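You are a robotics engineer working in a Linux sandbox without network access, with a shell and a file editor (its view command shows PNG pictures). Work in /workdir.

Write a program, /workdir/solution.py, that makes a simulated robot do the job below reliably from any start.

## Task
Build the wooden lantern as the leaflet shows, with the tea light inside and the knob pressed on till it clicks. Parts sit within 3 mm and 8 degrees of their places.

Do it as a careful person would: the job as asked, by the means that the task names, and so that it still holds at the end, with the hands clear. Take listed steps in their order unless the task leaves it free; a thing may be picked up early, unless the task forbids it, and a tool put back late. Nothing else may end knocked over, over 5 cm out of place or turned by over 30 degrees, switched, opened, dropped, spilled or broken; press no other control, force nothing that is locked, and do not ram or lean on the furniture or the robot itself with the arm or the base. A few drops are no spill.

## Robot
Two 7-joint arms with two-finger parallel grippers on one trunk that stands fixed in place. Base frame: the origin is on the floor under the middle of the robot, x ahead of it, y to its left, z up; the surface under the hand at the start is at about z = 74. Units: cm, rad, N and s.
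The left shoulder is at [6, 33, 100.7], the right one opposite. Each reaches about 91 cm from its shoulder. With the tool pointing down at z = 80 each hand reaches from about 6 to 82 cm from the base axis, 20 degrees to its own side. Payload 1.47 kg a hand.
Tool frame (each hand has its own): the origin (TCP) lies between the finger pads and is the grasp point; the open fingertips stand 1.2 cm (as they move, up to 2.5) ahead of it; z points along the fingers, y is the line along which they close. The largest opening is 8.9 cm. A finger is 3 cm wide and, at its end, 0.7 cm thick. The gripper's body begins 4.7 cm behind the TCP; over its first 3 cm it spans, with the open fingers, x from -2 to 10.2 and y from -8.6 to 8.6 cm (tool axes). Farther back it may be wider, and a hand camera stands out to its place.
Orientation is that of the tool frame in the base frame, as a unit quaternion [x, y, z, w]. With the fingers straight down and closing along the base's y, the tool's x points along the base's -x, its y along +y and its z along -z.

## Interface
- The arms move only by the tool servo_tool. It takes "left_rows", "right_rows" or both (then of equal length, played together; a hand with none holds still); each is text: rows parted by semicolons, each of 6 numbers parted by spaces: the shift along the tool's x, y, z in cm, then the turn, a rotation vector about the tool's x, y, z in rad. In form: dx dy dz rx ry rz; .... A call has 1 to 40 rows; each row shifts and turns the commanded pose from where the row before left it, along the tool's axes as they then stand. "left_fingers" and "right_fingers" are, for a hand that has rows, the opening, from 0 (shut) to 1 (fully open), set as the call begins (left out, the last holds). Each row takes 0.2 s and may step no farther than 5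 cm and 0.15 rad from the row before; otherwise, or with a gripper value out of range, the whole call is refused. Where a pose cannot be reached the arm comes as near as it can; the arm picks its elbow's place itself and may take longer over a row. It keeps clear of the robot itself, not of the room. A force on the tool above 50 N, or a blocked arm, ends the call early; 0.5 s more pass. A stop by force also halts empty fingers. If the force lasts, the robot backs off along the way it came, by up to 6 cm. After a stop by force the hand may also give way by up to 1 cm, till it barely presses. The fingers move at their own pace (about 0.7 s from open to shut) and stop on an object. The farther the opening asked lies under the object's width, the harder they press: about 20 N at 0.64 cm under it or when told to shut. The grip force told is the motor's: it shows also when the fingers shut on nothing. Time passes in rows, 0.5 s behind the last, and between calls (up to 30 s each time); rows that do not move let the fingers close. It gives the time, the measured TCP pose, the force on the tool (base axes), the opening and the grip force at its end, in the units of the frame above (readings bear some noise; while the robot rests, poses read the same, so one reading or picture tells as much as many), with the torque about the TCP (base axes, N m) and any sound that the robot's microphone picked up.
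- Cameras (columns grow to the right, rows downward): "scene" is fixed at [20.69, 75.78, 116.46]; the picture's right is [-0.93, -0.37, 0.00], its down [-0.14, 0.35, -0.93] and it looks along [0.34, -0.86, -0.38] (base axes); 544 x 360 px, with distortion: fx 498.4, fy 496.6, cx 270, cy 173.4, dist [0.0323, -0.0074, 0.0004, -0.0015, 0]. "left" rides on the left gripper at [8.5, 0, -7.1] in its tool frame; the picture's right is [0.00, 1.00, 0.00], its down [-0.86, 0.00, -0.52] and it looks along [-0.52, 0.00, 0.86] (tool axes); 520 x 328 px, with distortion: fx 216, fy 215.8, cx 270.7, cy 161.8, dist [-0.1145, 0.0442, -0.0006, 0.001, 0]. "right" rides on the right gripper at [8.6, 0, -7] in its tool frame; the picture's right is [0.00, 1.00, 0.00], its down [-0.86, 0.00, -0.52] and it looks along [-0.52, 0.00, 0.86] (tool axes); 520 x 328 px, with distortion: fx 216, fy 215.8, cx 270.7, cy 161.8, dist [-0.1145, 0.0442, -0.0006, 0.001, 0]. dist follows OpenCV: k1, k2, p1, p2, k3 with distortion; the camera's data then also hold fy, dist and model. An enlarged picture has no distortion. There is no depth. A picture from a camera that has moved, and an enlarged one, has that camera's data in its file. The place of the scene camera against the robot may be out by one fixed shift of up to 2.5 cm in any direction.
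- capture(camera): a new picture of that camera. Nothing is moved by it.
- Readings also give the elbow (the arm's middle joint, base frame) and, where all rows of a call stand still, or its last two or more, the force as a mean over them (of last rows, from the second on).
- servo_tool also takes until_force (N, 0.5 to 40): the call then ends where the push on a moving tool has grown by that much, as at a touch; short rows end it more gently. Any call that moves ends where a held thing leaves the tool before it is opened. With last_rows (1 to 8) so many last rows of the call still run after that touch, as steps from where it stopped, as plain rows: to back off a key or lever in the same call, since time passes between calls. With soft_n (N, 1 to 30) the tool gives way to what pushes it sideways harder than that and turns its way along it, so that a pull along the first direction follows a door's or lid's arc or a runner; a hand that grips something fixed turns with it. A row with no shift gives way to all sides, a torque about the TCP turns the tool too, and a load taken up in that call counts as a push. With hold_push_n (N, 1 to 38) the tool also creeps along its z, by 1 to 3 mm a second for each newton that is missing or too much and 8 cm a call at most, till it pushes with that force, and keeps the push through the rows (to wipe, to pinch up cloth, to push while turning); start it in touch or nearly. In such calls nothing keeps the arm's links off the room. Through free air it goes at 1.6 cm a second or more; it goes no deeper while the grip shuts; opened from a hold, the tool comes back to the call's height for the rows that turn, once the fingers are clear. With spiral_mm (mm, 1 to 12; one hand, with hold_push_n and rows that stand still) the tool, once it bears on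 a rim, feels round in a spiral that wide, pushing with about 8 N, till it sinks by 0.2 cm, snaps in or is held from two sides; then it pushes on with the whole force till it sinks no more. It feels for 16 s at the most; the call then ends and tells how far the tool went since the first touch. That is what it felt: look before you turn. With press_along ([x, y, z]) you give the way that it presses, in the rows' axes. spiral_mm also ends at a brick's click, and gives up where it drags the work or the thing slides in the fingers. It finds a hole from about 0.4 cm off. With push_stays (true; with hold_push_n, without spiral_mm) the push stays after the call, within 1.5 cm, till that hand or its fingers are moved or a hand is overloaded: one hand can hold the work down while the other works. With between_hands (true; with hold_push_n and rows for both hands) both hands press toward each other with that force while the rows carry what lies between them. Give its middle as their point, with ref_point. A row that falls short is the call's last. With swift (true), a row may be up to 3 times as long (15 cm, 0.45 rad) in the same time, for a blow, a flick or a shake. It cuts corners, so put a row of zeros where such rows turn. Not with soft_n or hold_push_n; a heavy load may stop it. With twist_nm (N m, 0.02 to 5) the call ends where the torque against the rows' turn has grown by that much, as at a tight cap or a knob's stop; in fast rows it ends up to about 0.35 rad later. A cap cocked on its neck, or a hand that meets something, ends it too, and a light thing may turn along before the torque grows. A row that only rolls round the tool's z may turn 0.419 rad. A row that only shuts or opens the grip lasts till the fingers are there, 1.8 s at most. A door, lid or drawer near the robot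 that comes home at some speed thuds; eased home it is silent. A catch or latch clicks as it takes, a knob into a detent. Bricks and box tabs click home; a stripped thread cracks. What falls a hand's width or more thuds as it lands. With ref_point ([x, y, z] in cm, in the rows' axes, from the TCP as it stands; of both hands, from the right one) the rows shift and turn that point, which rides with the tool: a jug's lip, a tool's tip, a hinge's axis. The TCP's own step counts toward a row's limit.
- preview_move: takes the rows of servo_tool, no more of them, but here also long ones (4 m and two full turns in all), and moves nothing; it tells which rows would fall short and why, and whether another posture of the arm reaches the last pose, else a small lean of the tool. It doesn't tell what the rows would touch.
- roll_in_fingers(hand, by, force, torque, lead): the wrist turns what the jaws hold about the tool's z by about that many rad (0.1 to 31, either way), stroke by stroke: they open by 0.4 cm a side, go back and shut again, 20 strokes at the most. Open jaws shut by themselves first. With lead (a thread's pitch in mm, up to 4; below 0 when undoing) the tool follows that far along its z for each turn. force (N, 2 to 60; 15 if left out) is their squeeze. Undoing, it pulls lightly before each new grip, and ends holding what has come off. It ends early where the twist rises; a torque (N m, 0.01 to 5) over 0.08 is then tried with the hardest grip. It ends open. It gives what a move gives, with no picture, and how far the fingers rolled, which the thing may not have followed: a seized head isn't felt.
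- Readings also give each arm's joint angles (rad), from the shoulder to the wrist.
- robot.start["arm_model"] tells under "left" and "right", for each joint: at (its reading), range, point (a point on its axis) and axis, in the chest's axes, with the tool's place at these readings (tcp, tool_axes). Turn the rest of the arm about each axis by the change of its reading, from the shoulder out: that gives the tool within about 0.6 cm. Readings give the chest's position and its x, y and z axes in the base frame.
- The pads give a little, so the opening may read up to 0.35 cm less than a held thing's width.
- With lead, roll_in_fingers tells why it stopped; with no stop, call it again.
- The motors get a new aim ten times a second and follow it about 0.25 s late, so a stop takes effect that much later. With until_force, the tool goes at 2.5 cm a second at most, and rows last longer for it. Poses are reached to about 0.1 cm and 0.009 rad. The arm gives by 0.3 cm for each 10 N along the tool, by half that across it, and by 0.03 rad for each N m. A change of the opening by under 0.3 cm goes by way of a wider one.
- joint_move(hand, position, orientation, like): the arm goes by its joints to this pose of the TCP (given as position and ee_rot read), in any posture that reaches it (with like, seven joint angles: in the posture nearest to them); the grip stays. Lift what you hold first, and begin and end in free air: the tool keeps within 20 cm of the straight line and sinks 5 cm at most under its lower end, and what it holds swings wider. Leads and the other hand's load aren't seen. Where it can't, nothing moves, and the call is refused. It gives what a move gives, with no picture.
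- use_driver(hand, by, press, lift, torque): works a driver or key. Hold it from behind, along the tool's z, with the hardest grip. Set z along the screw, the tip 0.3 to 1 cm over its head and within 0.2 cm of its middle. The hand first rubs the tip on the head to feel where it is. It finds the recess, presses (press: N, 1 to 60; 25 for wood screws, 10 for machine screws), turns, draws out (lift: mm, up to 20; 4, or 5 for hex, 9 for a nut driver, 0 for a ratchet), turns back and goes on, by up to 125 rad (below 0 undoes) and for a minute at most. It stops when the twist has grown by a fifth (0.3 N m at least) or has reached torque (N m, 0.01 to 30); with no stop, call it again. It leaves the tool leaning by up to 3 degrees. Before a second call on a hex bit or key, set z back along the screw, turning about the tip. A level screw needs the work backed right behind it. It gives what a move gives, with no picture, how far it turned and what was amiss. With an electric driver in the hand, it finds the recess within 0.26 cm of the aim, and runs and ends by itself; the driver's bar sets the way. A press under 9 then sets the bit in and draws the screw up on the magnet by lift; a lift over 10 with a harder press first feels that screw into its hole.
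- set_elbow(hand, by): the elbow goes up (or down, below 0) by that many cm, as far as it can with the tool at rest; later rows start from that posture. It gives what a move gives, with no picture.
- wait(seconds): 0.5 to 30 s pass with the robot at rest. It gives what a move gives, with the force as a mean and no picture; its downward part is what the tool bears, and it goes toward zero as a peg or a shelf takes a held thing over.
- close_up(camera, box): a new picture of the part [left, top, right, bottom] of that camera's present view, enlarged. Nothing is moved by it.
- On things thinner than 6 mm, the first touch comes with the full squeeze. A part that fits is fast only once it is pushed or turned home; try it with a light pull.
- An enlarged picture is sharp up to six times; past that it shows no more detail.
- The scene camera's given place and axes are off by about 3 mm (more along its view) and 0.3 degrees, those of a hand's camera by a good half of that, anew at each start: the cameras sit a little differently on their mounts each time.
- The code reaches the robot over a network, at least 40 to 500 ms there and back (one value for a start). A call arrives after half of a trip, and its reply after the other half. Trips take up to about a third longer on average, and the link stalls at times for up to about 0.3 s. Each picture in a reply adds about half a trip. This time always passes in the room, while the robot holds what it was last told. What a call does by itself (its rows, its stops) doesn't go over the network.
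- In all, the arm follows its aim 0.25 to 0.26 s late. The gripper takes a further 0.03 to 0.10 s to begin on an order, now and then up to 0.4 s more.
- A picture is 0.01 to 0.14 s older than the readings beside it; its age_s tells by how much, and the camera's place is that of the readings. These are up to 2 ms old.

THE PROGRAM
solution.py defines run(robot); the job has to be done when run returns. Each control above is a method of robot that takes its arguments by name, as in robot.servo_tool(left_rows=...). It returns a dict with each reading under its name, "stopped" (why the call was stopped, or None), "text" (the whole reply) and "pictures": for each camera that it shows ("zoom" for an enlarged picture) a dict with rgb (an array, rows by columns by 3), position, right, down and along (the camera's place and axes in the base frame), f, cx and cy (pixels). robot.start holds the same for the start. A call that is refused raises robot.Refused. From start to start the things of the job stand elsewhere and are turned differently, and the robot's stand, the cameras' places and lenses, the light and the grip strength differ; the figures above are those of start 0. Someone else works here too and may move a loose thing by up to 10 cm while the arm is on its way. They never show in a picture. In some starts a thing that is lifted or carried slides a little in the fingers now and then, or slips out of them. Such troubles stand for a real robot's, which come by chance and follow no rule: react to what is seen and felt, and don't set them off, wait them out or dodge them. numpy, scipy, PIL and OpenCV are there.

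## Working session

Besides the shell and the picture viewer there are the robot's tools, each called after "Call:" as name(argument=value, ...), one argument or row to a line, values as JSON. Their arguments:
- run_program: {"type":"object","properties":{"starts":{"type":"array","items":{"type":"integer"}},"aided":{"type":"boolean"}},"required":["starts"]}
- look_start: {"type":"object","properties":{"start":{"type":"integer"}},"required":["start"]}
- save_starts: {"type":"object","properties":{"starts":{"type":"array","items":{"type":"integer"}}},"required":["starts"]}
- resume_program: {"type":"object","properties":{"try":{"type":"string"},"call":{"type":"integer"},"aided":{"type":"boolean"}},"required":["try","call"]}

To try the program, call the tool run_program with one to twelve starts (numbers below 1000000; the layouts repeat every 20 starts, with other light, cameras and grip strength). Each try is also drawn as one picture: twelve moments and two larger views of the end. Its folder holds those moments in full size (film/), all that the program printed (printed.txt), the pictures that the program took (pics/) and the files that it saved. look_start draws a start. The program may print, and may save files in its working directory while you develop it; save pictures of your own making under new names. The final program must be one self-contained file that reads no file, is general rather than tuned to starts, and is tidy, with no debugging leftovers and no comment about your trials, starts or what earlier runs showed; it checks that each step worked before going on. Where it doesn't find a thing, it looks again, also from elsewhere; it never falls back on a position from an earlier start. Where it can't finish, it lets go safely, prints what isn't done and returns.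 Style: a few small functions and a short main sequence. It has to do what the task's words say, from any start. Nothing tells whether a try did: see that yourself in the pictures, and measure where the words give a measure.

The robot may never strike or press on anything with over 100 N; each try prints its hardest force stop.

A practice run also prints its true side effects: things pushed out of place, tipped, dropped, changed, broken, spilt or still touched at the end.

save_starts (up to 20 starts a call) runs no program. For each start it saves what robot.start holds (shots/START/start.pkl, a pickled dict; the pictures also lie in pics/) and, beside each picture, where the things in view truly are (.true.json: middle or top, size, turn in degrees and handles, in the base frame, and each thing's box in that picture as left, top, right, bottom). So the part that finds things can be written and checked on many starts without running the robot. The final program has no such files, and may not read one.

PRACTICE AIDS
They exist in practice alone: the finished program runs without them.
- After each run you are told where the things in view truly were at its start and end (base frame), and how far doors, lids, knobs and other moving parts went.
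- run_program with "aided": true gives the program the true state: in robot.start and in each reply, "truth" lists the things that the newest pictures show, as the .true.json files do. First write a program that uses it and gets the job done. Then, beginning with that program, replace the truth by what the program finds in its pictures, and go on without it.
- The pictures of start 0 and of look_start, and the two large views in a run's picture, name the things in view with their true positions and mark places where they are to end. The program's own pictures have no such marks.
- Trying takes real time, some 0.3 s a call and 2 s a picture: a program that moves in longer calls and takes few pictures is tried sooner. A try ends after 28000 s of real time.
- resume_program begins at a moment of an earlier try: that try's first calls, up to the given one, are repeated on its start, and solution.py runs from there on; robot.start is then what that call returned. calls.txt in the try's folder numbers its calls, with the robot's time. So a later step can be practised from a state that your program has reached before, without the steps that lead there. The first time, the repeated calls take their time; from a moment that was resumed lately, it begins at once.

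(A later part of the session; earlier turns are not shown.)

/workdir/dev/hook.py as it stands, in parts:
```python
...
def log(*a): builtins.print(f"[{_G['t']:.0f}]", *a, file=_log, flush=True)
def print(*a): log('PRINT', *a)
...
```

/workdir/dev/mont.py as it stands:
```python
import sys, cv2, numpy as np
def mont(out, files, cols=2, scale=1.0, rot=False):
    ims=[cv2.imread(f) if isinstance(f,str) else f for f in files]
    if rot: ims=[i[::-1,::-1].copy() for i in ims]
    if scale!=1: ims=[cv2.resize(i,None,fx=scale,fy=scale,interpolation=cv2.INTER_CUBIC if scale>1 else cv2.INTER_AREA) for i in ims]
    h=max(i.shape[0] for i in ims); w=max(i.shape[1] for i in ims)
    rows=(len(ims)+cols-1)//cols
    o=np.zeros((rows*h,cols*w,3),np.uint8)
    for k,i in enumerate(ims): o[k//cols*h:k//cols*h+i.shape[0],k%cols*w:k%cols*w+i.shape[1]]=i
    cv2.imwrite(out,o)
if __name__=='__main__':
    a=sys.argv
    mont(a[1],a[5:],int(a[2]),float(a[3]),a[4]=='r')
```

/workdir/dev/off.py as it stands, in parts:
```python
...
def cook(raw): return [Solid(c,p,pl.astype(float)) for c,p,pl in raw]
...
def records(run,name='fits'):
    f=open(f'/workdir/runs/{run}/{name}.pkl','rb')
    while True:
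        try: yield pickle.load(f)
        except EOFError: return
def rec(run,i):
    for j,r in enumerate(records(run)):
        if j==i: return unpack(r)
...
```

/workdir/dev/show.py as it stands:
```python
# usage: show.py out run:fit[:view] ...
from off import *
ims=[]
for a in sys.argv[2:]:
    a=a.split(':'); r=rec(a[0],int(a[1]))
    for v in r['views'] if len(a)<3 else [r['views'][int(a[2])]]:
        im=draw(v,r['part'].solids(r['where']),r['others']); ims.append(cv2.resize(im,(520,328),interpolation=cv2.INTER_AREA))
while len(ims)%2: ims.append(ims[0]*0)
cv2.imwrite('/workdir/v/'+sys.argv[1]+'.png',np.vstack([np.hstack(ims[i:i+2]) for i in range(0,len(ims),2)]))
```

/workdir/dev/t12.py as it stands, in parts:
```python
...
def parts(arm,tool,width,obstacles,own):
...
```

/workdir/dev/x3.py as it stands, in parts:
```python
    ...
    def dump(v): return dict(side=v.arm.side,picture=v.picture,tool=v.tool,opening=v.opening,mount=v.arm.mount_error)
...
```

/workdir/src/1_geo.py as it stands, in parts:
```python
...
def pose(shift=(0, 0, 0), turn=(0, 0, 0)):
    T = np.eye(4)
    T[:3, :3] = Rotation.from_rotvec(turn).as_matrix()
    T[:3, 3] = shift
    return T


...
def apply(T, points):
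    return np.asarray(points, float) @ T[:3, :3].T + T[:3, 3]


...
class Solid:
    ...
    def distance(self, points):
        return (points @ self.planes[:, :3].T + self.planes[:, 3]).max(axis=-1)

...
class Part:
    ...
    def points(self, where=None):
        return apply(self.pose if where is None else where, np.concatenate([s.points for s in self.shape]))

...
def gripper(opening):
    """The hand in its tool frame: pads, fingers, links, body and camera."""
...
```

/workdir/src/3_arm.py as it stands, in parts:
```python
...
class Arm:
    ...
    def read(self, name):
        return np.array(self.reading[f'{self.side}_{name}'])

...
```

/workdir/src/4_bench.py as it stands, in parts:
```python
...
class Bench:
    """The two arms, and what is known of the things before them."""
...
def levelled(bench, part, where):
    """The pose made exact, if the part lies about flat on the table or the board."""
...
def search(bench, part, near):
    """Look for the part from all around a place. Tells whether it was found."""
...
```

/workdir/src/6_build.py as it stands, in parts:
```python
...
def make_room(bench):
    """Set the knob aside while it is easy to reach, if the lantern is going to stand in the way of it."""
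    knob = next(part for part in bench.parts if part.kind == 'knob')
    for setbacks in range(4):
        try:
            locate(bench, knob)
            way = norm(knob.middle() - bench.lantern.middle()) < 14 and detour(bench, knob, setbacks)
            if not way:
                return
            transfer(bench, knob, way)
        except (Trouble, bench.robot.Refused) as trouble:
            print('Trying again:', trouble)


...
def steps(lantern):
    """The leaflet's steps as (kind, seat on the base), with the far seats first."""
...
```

```bash
cd /workdir; f(){ awk -v a=$2 -v b=$3 '$2>=a && $2<=b' runs/017_start$1/trace.txt | sed -E 's/ +/ /g; s/\[ /[/g; s#/transfer##g; s/ F \[[^]]*\]//; s/ w [0-9.]+ [0-9.]+//' | cut -c1-150; }; f 20 1195 1243 | tail -11; echo; grep -m2 "plan panel r w0.4 cost 68\|cost 73" runs/017_start27/log.txt; f 27 610 660 | head -14; python3 - <<'E'
import pickle,numpy as np
s=pickle.load(open('/workdir/shots/0/start.pkl','rb'))
m=s['arm_model']['left']
for k,v in m.items(): print(k,np.round(v,2).tolist() if not isinstance(v,str) else v)
print(np.round(s['arm_model']['right']['range'],2).tolist(), np.round(s['arm_model']['right']['axis'],2).tolist())
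E
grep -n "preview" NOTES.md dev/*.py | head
```

```text
629 1204.2 servo l grip/take [43.68, 20.98, 78.83] q [0.53 0.06 -0.07 2.8 -2.58 0.72 2.98] e [12. 30. 130.]
630 1206.3 servo l lift [43.78, 21.05, 80.87] q [0.52 -0.03 -0.09 2.81 -2.55 0.65 2.91] e [10. 31. 130.]
631 1216.7 servo l travel/set_down [40.39, -3.48, 92.13] q [2.72 -0.8 -1.6 1.94 -0.83 1.29 -0.81] e [27. 37. 121.]
632 1219.5 servo l travel/set_down [39.9, -6.77, 81.95] q [2.99 -0.9 -1.85 1.94 -1.1 1.2 -0.9 ] e [31. 32. 118.]
633 1222.7 servo l rise/travel/set_down [39.89, -6.71, 112.81] q [3.06 -0.59 -1.61 1.32 -0.72 1.8 -1.21] e [23. 29. 125.]
634 1226.1 servo l travel/set_down [39.93, -6.84, 76.86] q [3.06 -0.94 -1.98 1.94 -1.16 1.11 -0.87] e [31. 30. 116.]
635 1234.9 servo l travel/set_down [43.17, 17.06, 88.98] q [-0.06 -0.24 0.44 3.02 -0.14 -0.49 0.21] e [4. 31. 130.]
636 1237.0 servo l travel/set_down [43.64, 21.05, 87.59] q [0. 0.17 0.74 2.97 0.79 -1.03 -0.12] e [15. 29. 129.]
637 1238.3 servo l travel/set_down [43.73, 20.96, 80.48] q [0.06 0.66 0.57 2.86 0.62 -1.4 -0.12] e [27. 29. 121.]
638 1241.2 servo l set_down [43.67, 20.98, 78.83] q [0.08 0.74 0.53 2.83 0.58 -1.45 -0.1 ] e [29. 28. 119.]
639 1242.2 servo l grip/let_go [43.68, 20.98, 78.84] q [0.08 0.74 0.53 2.83 0.58 -1.45 -0.1 ] e [29. 28. 119.]

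[604] plan panel r w0.4 cost 68 seat pick [47  3 81] yaw -1 lean 11 [ 61  56  27 100 115] put [ 53 -16  91] yaw 180 lean 15 [ 51  18   4  76 -16] call 324
[642] plan panel r w0.4 cost 73 seat pick [47  3 81] yaw -5 lean 6 [ 62  55  22 106 117] put [ 54 -16  91] yaw 180 lean 8 [ 49  19   2  67 -18] call 335
325 621.8 servo r travel/take [44.22, 2.41, 93.17] q [0.6 0.95 0.44 0.79 -0.34 2.13 -1.43] e [27. -16. 114.]
326 625.4 servo r travel/take [45.52, 6.08, 93.03] q [0.9 1. 0.37 0.81 -0.86 2.11 -2.05] e [21. -10. 112.]
327 626.9 servo r travel/take [47.32, 7.69, 87.67] q [1.01 1.26 0.12 0.47 -0.74 2.1 -2.17] e [21. -8. 105.]
328 628.0 servo r grip/let_go [47.32, 7.7, 87.69] q [1.01 1.26 0.12 0.48 -0.74 2.09 -2.17] e [21. -7. 105.]
329 630.1 servo r let_go [42.82, 7.78, 92.73] q [1.05 0.99 0.1 0.8 -0.65 2.08 -2.08] e [19. -9. 112.]
330 636.7 servo r travel/look/examine [49.44, 2.52, 91.61] q [0.66 0.38 0.05 1.68 -0.07 1.13 -0.83] e [18. -23. 126.]
331 637.6 servo r travel/look/examine [49.44, 2.53, 91.64] q [0.66 0.38 0.05 1.68 -0.07 1.13 -0.83] e [18. -23. 126.]
333 641.1 servo r travel/look/examine [49.0, -1.33, 92.52] q [0.73 0.09 -0.07 2.15 -0.14 0.63 0.41] e [12. -28. 130.]
334 642.0 servo r travel/look/examine [49.0, -1.39, 92.1] q [0.73 0.09 -0.07 2.16 -0.14 0.62 0.41] e [12. -28. 129.]
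336 657.3 servo r travel/take [44.15, 5.51, 87.34] q [0.97 1.05 0.11 0.83 -0.57 2.03 -2.05] e [21. -10. 111.]
337 658.9 servo r travel/take [45.41, 6.72, 86.96] q [1.01 1.32 0.06 0.36 -0.6 2.19 -2.18] e [21. -7. 103.]
338 660.0 servo r grip/let_go [45.41, 6.72, 86.95] q [1.01 1.32 0.06 0.36 -0.6 2.19 -2.18] e [21. -7. 103.]
at [1.13, -0.73, -0.62, 2.16, -0.4, 1.61, -2.52]
range [[-3.05, 3.05], [-2.02, 2.06], [-3.05, 3.05], [-0.05, 3.16], [-3.05, 3.05], [-1.66, 3.11], [-3.05, 3.05]]
point [[6.0, 33.0, 0.0], [6.0, 33.0, 0.0], [-2.4, 50.69, 21.8], [1.73, 49.13, 24.65], [31.11, 31.86, 33.1], [31.11, 31.86, 33.1], [37.29, 27.44, 23.4]]
axis [[0.0, 0.0, -1.0], [0.9, 0.43, 0.0], [0.29, -0.6, -0.74], [0.55, 0.74, -0.39], [-0.81, 0.58, -0.04], [0.58, 0.81, -0.0], [0.0, 0.0, 1.0]]
dev/e2.py:20:    print(robot.preview_move(left_rows='-40 -20 10 0 0 0'))
dev/x3.py:11:    r=robot.preview_move(right_rows='0 0 -10 0 0 0;0 0 -60 0 0 0'); print({k:v for k,v in r.items()})
dev/x3.py:12:    r=robot.preview_move(right_rows='0 0 -3 0 0 0'); print({k:v for k,v in r.items()})Traceback (most recent call last):
  File "<stdin>", line 4, in <module>
    return _wrapfunc(a, 'round', decimals=decimals, out=out)
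    return _wrapit(obj, method, *args, **kwds)
    result = getattr(arr, method)(*args, **kwds)
numpy._core._exceptions._UFuncOutputCastingError: Cannot cast ufunc 'multiply' output from dtype('float64') to dtype('bool') with casting rule 'same_kind'
```

```bash
cd /workdir; g(){ awk -F'[][]' -v a=$2 -v b=$3 '$2>=a && $2<=b' runs/017_start$1/log.txt | grep -E "${4:-plan|take|PRINT|stop|examine|REFUSED}" | sed -E 's/ +/ /g; s/\[ /[/g; s/ \]/]/g; s/fit#([0-9]+) call [0-9]+/#\1/; s/d=\[[^]]*\] \[[^]]*\]//; s/Trying again: //; s/stopped in row ([0-9]+) \([a-z ]*\): the force on the tool changed.*/row \1/' | cut -c1-${5:-150}; }; declare -f g > dev/fn.sh; grep -h REFUSED runs/017*/log.txt | cut -c1-200 | sed 's/^\[[0-9]*\]//' | sort | uniq -c; g 21 960 1020; echo; g 22 745 800;  g 22 800 1400 "examine base" | awk 'NR%2==0'
```

```text
      3    REFUSED joint_move it found no way there; nothing moved
[976] #73 examine panel l s=0.91  at [57.3 6.14 79.31] tilt 31 err [0. -0.16 -0.09] tyaw -132.0 ttilt 31
[976] plan panel l w7.3 cost 44 seat pick [59 5 83] yaw 139 lean 1 [53 -28 0 55 -13] put [55 3 91] yaw 90 lean -30 [46 -23 28 46 -90] call 491
[984] #74 take panel l s=0.67  at [57.28 6.13 79.31] tilt 31 err [-0.02 -0.17 -0.09] tyaw -132.0 ttilt 31
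[987] stop 495 take/transfer/transfer [58.82, 4.68, 83.73] [-0.7, -0.1, 0.5] row 10
[990] PRINT the fingers met something on their way to the panel
[997] #75 examine panel l s=0.91  at [57.3 6.13 79.48] tilt 31 err [-0. -0.17 0.08] tyaw -132.0 ttilt 31
[997] plan panel r w7.3 cost 42 seat pick [59 5 83] yaw 139 lean 1 [58 35 1 60 -76] put [55 3 91] yaw 270 lean -30 [48 29 27 45 84] call 502
[1011] #76 take panel r s=0.59  at [57.36 6.27 79.48] tilt 31 err [0.06 -0.03 0.08] tyaw -132.0 ttilt 31
[1014] stop 508 take/transfer/transfer [58.92, 4.86, 83.71] [0.5, -0.6, 1.1] row 10
[1017] PRINT the fingers met something on their way to the panel

[762] #50 examine panel r s=0.99  at [45.36 -3.9 78.57] tilt 46 err [-0.04 0. -0.03] tyaw -133.0 ttilt 46
[762] plan panel r w7.3 cost 44 seat pick [48 -6 82] yaw 138 lean 9 [43 30 9 45 -64] put [45 -15 91] yaw 90 lean -37 [46 40 22 81 -141] call 366
[770] #51 take panel r s=0.76  at [45.41 -3.93 78.57] tilt 46 err [0.01 -0.03 -0.03] tyaw -133.0 ttilt 46
[773] stop 370 take/transfer/transfer [47.58, -5.95, 84.03] [0.4, -0.4, 1.8] row 8
[776] PRINT the fingers met something on their way to the panel
[786] #52 examine panel r s=0.99  at [45.21 -3.95 78.51] tilt 47 err [-0.09 -0.05 -0.09] tyaw -134.0 ttilt 47
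[786] plan panel r w7.3 cost 47 seat pick [48 -7 82] yaw 136 lean 2 [42 31 2 41 -73] put [45 -15 91] yaw 270 lean -45 [34 5 43 57 120] call 377
[800] #53 take panel r s=0.71  at [45.23 -3.94 78.51] tilt 47 err [-0.07 -0.04 -0.09] tyaw -134.0 ttilt 47
[1254] #84 examine base r s=0.14  at [44.74 -11.27 75.83] tilt 0 err [1.84 1.13 0.03] tyaw -111.0 ttilt 0
[1376] #95 examine base r s=0.10  at [44.68 -11.4 75.98] tilt 1 err [1.78 1.1 0.18] tyaw -111.0 ttilt 0
```

```bash
cd /workdir/dev; python3 show.py a 017_start21:73:0 017_start21:74 017_start22:50:0 017_start22:51 017_start22:53 017_start22:84:0
```

```text
(no output)
```

View /workdir/v/a.png

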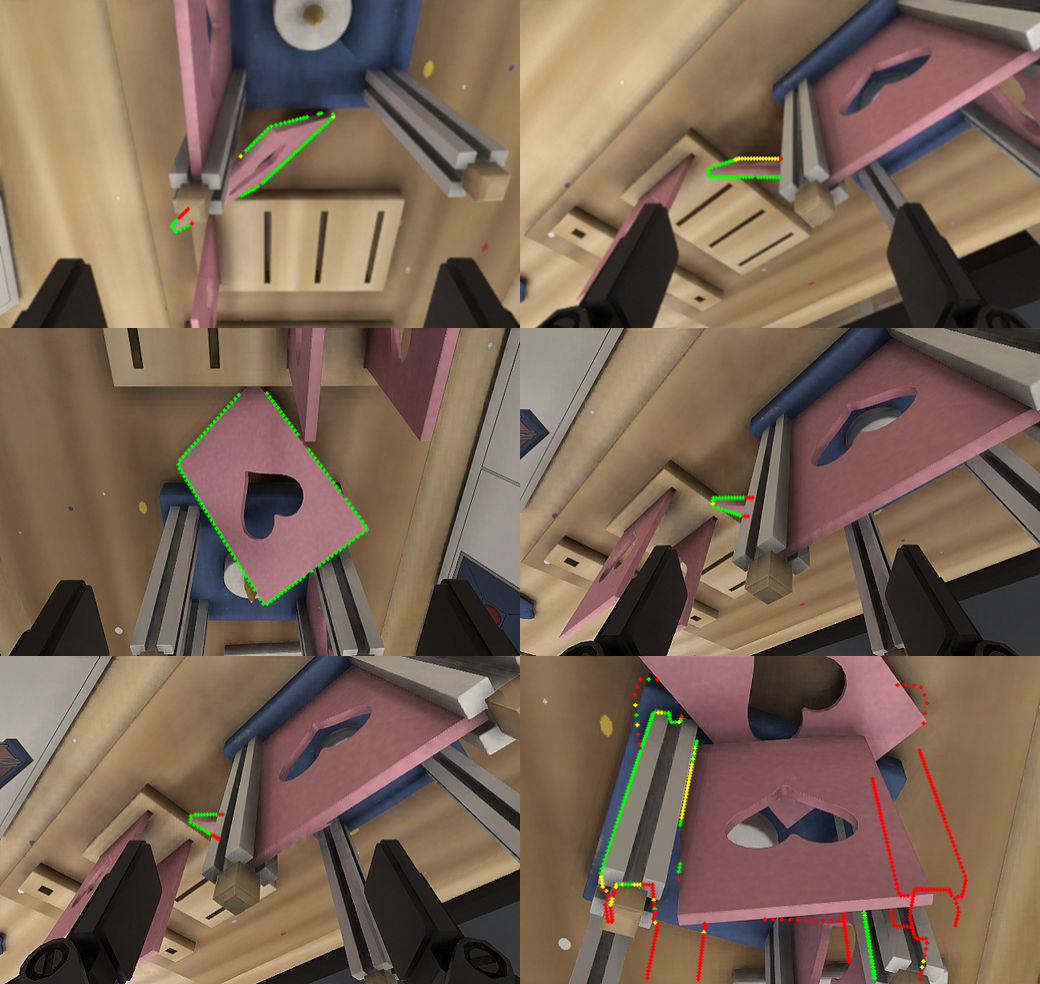

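```bash
cd /workdir/dev; cat > mkcases.py <<'E'
# collect (bench state, part pose after a drop) from runs into cases.pkl
from off import *
import re,os
cases=pickle.load(open('cases.pkl','rb')) if os.path.exists('cases.pkl') else []
for run in sys.argv[1:]:
    S=list(records(run,'states')); L=open(f'/workdir/runs/{run}/log.txt').read().split('\n')
    want=[]; on=False
    for l in L:
        if 'DROP' in l or 'left the tool' in l: on=True
        m=re.search(r'fit#(\d+) call (\d+) examine (\w+) . s=([\d.]+)',l)
        if on and m and m[3]!='base' and float(m[4])>0.6: want.append((int(m[1]),int(m[2]))); on=False
    R=dict(want)
    for j,r in enumerate(records(run)):
        if j in R:
            i=max(k for k,s in enumerate(S) if s['n']<R[j]); s=S[i]
            if s['parts'][s['index']][0]==r['kind']: cases.append(dict(run=run,fit=j,state=i,where=r['where'],s=s,kind=r['kind']))
pickle.dump(cases,open('cases.pkl','wb')); print(len(cases))
E
cat >> off.py <<'E'
def case(c):
    s=c['s']
    class R: start=pickle.load(open(f"/workdir/shots/{int(c['run'].split('start')[1])%20}/start.pkl",'rb'))
    b=Bench(R); b.fixtures=cook(s['fixtures']); b.board=s['board']
    b.parts=[Part(k,T,cook(sh) if sh else None) for k,T,sh in s['parts']]; b.lantern=next(p for p in b.parts if p.kind=='base')
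    p=b.parts[s['index']]; p.pose=levelled(b,p,c['where']); st=steps(b.lantern); seat=[T for k,T in st[13-len(b.parts):] if k==p.kind]
    return b,p,(seat or [T for k,T in st if k==p.kind])[0]
E
python3 mkcases.py 016_start0 016_start4 016_start7 016_start8 016_start19 $(cd ../runs; ls -d 017*)
cat > t13.py <<'E'
from off import *
for run,i in (('017_start21',74),('017_start21',76),('017_start22',51),('017_start22',53)):
    r=rec(run,i); import re
    L=open(f'/workdir/runs/{run}/log.txt').read(); m=re.search(rf'fit#{i} .*\n.*stop \d+ \S+ (\[.*?\])',L); T=r['views'][0].arm.pose.copy(); T[:3,3]=eval(m[1])
    P=apply(inv(T),np.concatenate([s.points for s in r['others']])); G=gripper(8.9)
    d=np.array([s.distance(P) for s in G]); k=d.min(0).argmin(); print(run,i,'nearest',P[k],'solid',d[:,k].argmin(),d.min().round(2))
    P=apply(inv(T),r['part'].points(r['where'])); d=np.array([s.distance(P) for s in G]); k=d.min(0).argmin(); print('   own',P[k],d[:,k].argmin(),d.min().round(2))
E
python3 t13.py
```

```text
53
017_start21 74 nearest [ 1.39  1.88 -4.45] solid 2 1.2
   own [ 0.45 -3.69 -0.11] 3 0.76
017_start21 76 nearest [ 1.47  2.09 -4.46] solid 2 1.02
   own [ 0.73 -3.66 -0.12] 3 0.79
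017_start22 51 nearest [-3.64  5.45 -2.69] solid 2 1.94
   own [1.19 3.68 1.88] 0 0.77
017_start22 53 nearest [ 0.92 -1.23 -4.41] solid 5 1.77
   own [ 0.13 -3.68  1.82] 3 0.77
```

```bash
cd /workdir/dev; . ./fn.sh; cd ..; g 21 1227 1380 "examine frame|take|identify frame" ; g 26 1223 1330 "fit#" 130; g 23 1290 1480 "fit#" 130;  g 26 2215 2290 "fit#" 130
```

```text
[1239] #97 examine frame r s=0.09  at [55.28 -4.87 90.9] tilt 13 err [2.18 11.33 15.4] tyaw 85.0 ttilt 180
[1256] #98 identify frame r s=0.92  at [53.15 -16.19 75.66] tilt 172 err [0.05 0.01 0.16] tyaw 85.0 ttilt 180 of 2 first 0.81
[1256] identify frame near [55.6 -4.22 91.43] s=0.92 at [53.15 -16.19 75.66] z [-0.13 0.04 -0.99] err [0.05 0.01 0.16] tyaw 85.0 ttilt 180 cpu 2
[1271] PRINT there is no way to take the frame where it lies
[1271] #99 examine frame r s=0.62  at [53.18 -16.24 75.7] tilt 174 err [0.08 -0.04 0.2] tyaw 85.0 ttilt 180
[1282] PRINT there is no way to take the frame where it lies
[1282] #100 examine frame r s=0.62  at [53.2 -16.25 75.71] tilt 175 err [0.1 -0.05 0.21] tyaw 85.0 ttilt 180
[1294] PRINT there is no way to take the frame where it lies
[1294] #101 examine frame r s=0.62  at [53.2 -16.23 75.73] tilt 174 err [0.1 -0.03 0.23] tyaw 85.0 ttilt 180
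[1306] #102 examine frame r s=0.60  at [53.19 -16.23 75.71] tilt 174 err [0.09 -0.03 0.21] tyaw 85.0 ttilt 180
[1322] #103 identify frame r s=0.82  at [53.2 -16.13 75.44] tilt 0 err [0.1 0.07 -0.06] tyaw 85.0 ttilt 180 of 2 first 0.67
[1322] identify frame near [53.2 -16.23 75.73] s=0.82 at [53.2 -16.13 75.44] z [-0. 0. 1.] err [0.1 0.07 -0.06] tyaw 85.0 ttilt 180 cpu 2
[1337] #104 examine frame r s=0.97  at [53.2 -16.14 75.47] tilt 0 err [0.1 0.06 -0.03] tyaw 85.0 ttilt 180
[1342] #105 take frame r s=0.86  at [53.16 -16.21 75.52] tilt 0 err [0.06 -0.01 0.02] tyaw 85.0 ttilt 180
[1359] #106 take_aim frame r s=0.95  at [54.99 -1.61 90.78] tilt 1 err [-0.01 0.09 0.08] tyaw -90.0 ttilt 179
[1359] #107 take_aim base r s=0.77  at [55.01 -1.37 75.81] tilt 0 err [0.01 0.13 0.01] tyaw -90.0 ttilt 0
[1378] #108 examine frame r s=0.94  at [55.04 -1.42 87.8] tilt 0 err [0.04 0.08 -0.] tyaw -90.0 ttilt 180
[1236] #99 examine roof r s=0.18  at [63.01 -16.56 93.19] tilt 15 err [0.11 0.54 14.89] tyaw 180.0 ttilt 8
[1252] #100 identify roof r s=0.20  at [60.93 -16.66 77.6] tilt 3 err [-1.97 0.44 -0.7] tyaw 180.0 ttilt 8 of 3 first 0.13
[1292] #101 identify roof r s=0.14  at [59.32 -18.55 77.71] tilt 88 err [-3.58 -1.45 -0.59] tyaw 180.0 ttilt 8 of 3 first 0.09
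[1324] #102 identify roof r s=0.24  at [89.11 -14.64 80.75] tilt 58 err [26.21 2.46 2.45] tyaw 180.0 ttilt 8 of 3 first 0.07
[1296] #75 examine panel l s=0.06  at [56.08 9.96 95.24] tilt 7 err [-2.92 -2.04 13.94] tyaw -74.0 ttilt 30
[1316] #76 identify panel l s=0.71  at [57.05 13.16 76.77] tilt 87 err [-0.05 0.16 0.27] tyaw 3.0 ttilt 90 of 6 first 0.46
[1334] #77 examine panel l s=0.45  at [57.08 13.15 76.54] tilt 91 err [-0.02 0.15 0.04] tyaw 3.0 ttilt 90
[1381] #78 identify panel l s=0.31  at [59.04 11.27 79.57] tilt 42 err [0.04 -0.73 -1.73] tyaw -74.0 ttilt 30 of 6 first 0.31
[1396] #79 examine panel l s=0.06  at [56.15 9.97 95.2] tilt 7 err [-2.85 -2.03 13.9] tyaw -74.0 ttilt 30
[1416] #80 identify panel l s=0.48  at [58.92 12.2 81.16] tilt 150 err [-0.08 0.2 -0.14] tyaw -74.0 ttilt 30 of 4 first 0.45
[1432] #81 examine panel l s=0.49  at [58.94 12.18 81.21] tilt 30 err [-0.06 0.18 -0.09] tyaw -74.0 ttilt 30
[2226] #229 examine knob r s=0.08  at [54.79 -22.04 85.33] tilt 73 err [1.09 6.56 9.13] tyaw -18.0 ttilt 180 of 20 first 0.05
[2245] #230 identify knob r s=0.87  at [53.8 -28.63 75.96] tilt 11 err [0.1 -0.03 -0.24] tyaw -18.0 ttilt 180 of 20 first 0.82
[2260] #231 examine knob r s=1.00  at [53.81 -28.6 76.25] tilt 177 err [0.11 0. 0.05] tyaw -18.0 ttilt 180 of 20 first 1.00
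[2275] #232 examine knob r s=0.99  at [53.79 -28.6 76.29] tilt 177 err [0.09 -0. 0.09] tyaw -18.0 ttilt 180 of 20 first 0.99
[2290] #233 examine knob r s=1.00  at [53.8 -28.59 76.27] tilt 178 err [0.1 0.01 0.07] tyaw -18.0 ttilt 180 of 20 first 1.00
```

```bash
cd /workdir/dev; python3 show.py a 017_start21:99:0 017_start21:104:0 017_start26:100:0 017_start26:100:2 017_start23:77:0 017_start23:81:1
```

```text
(no output)
```

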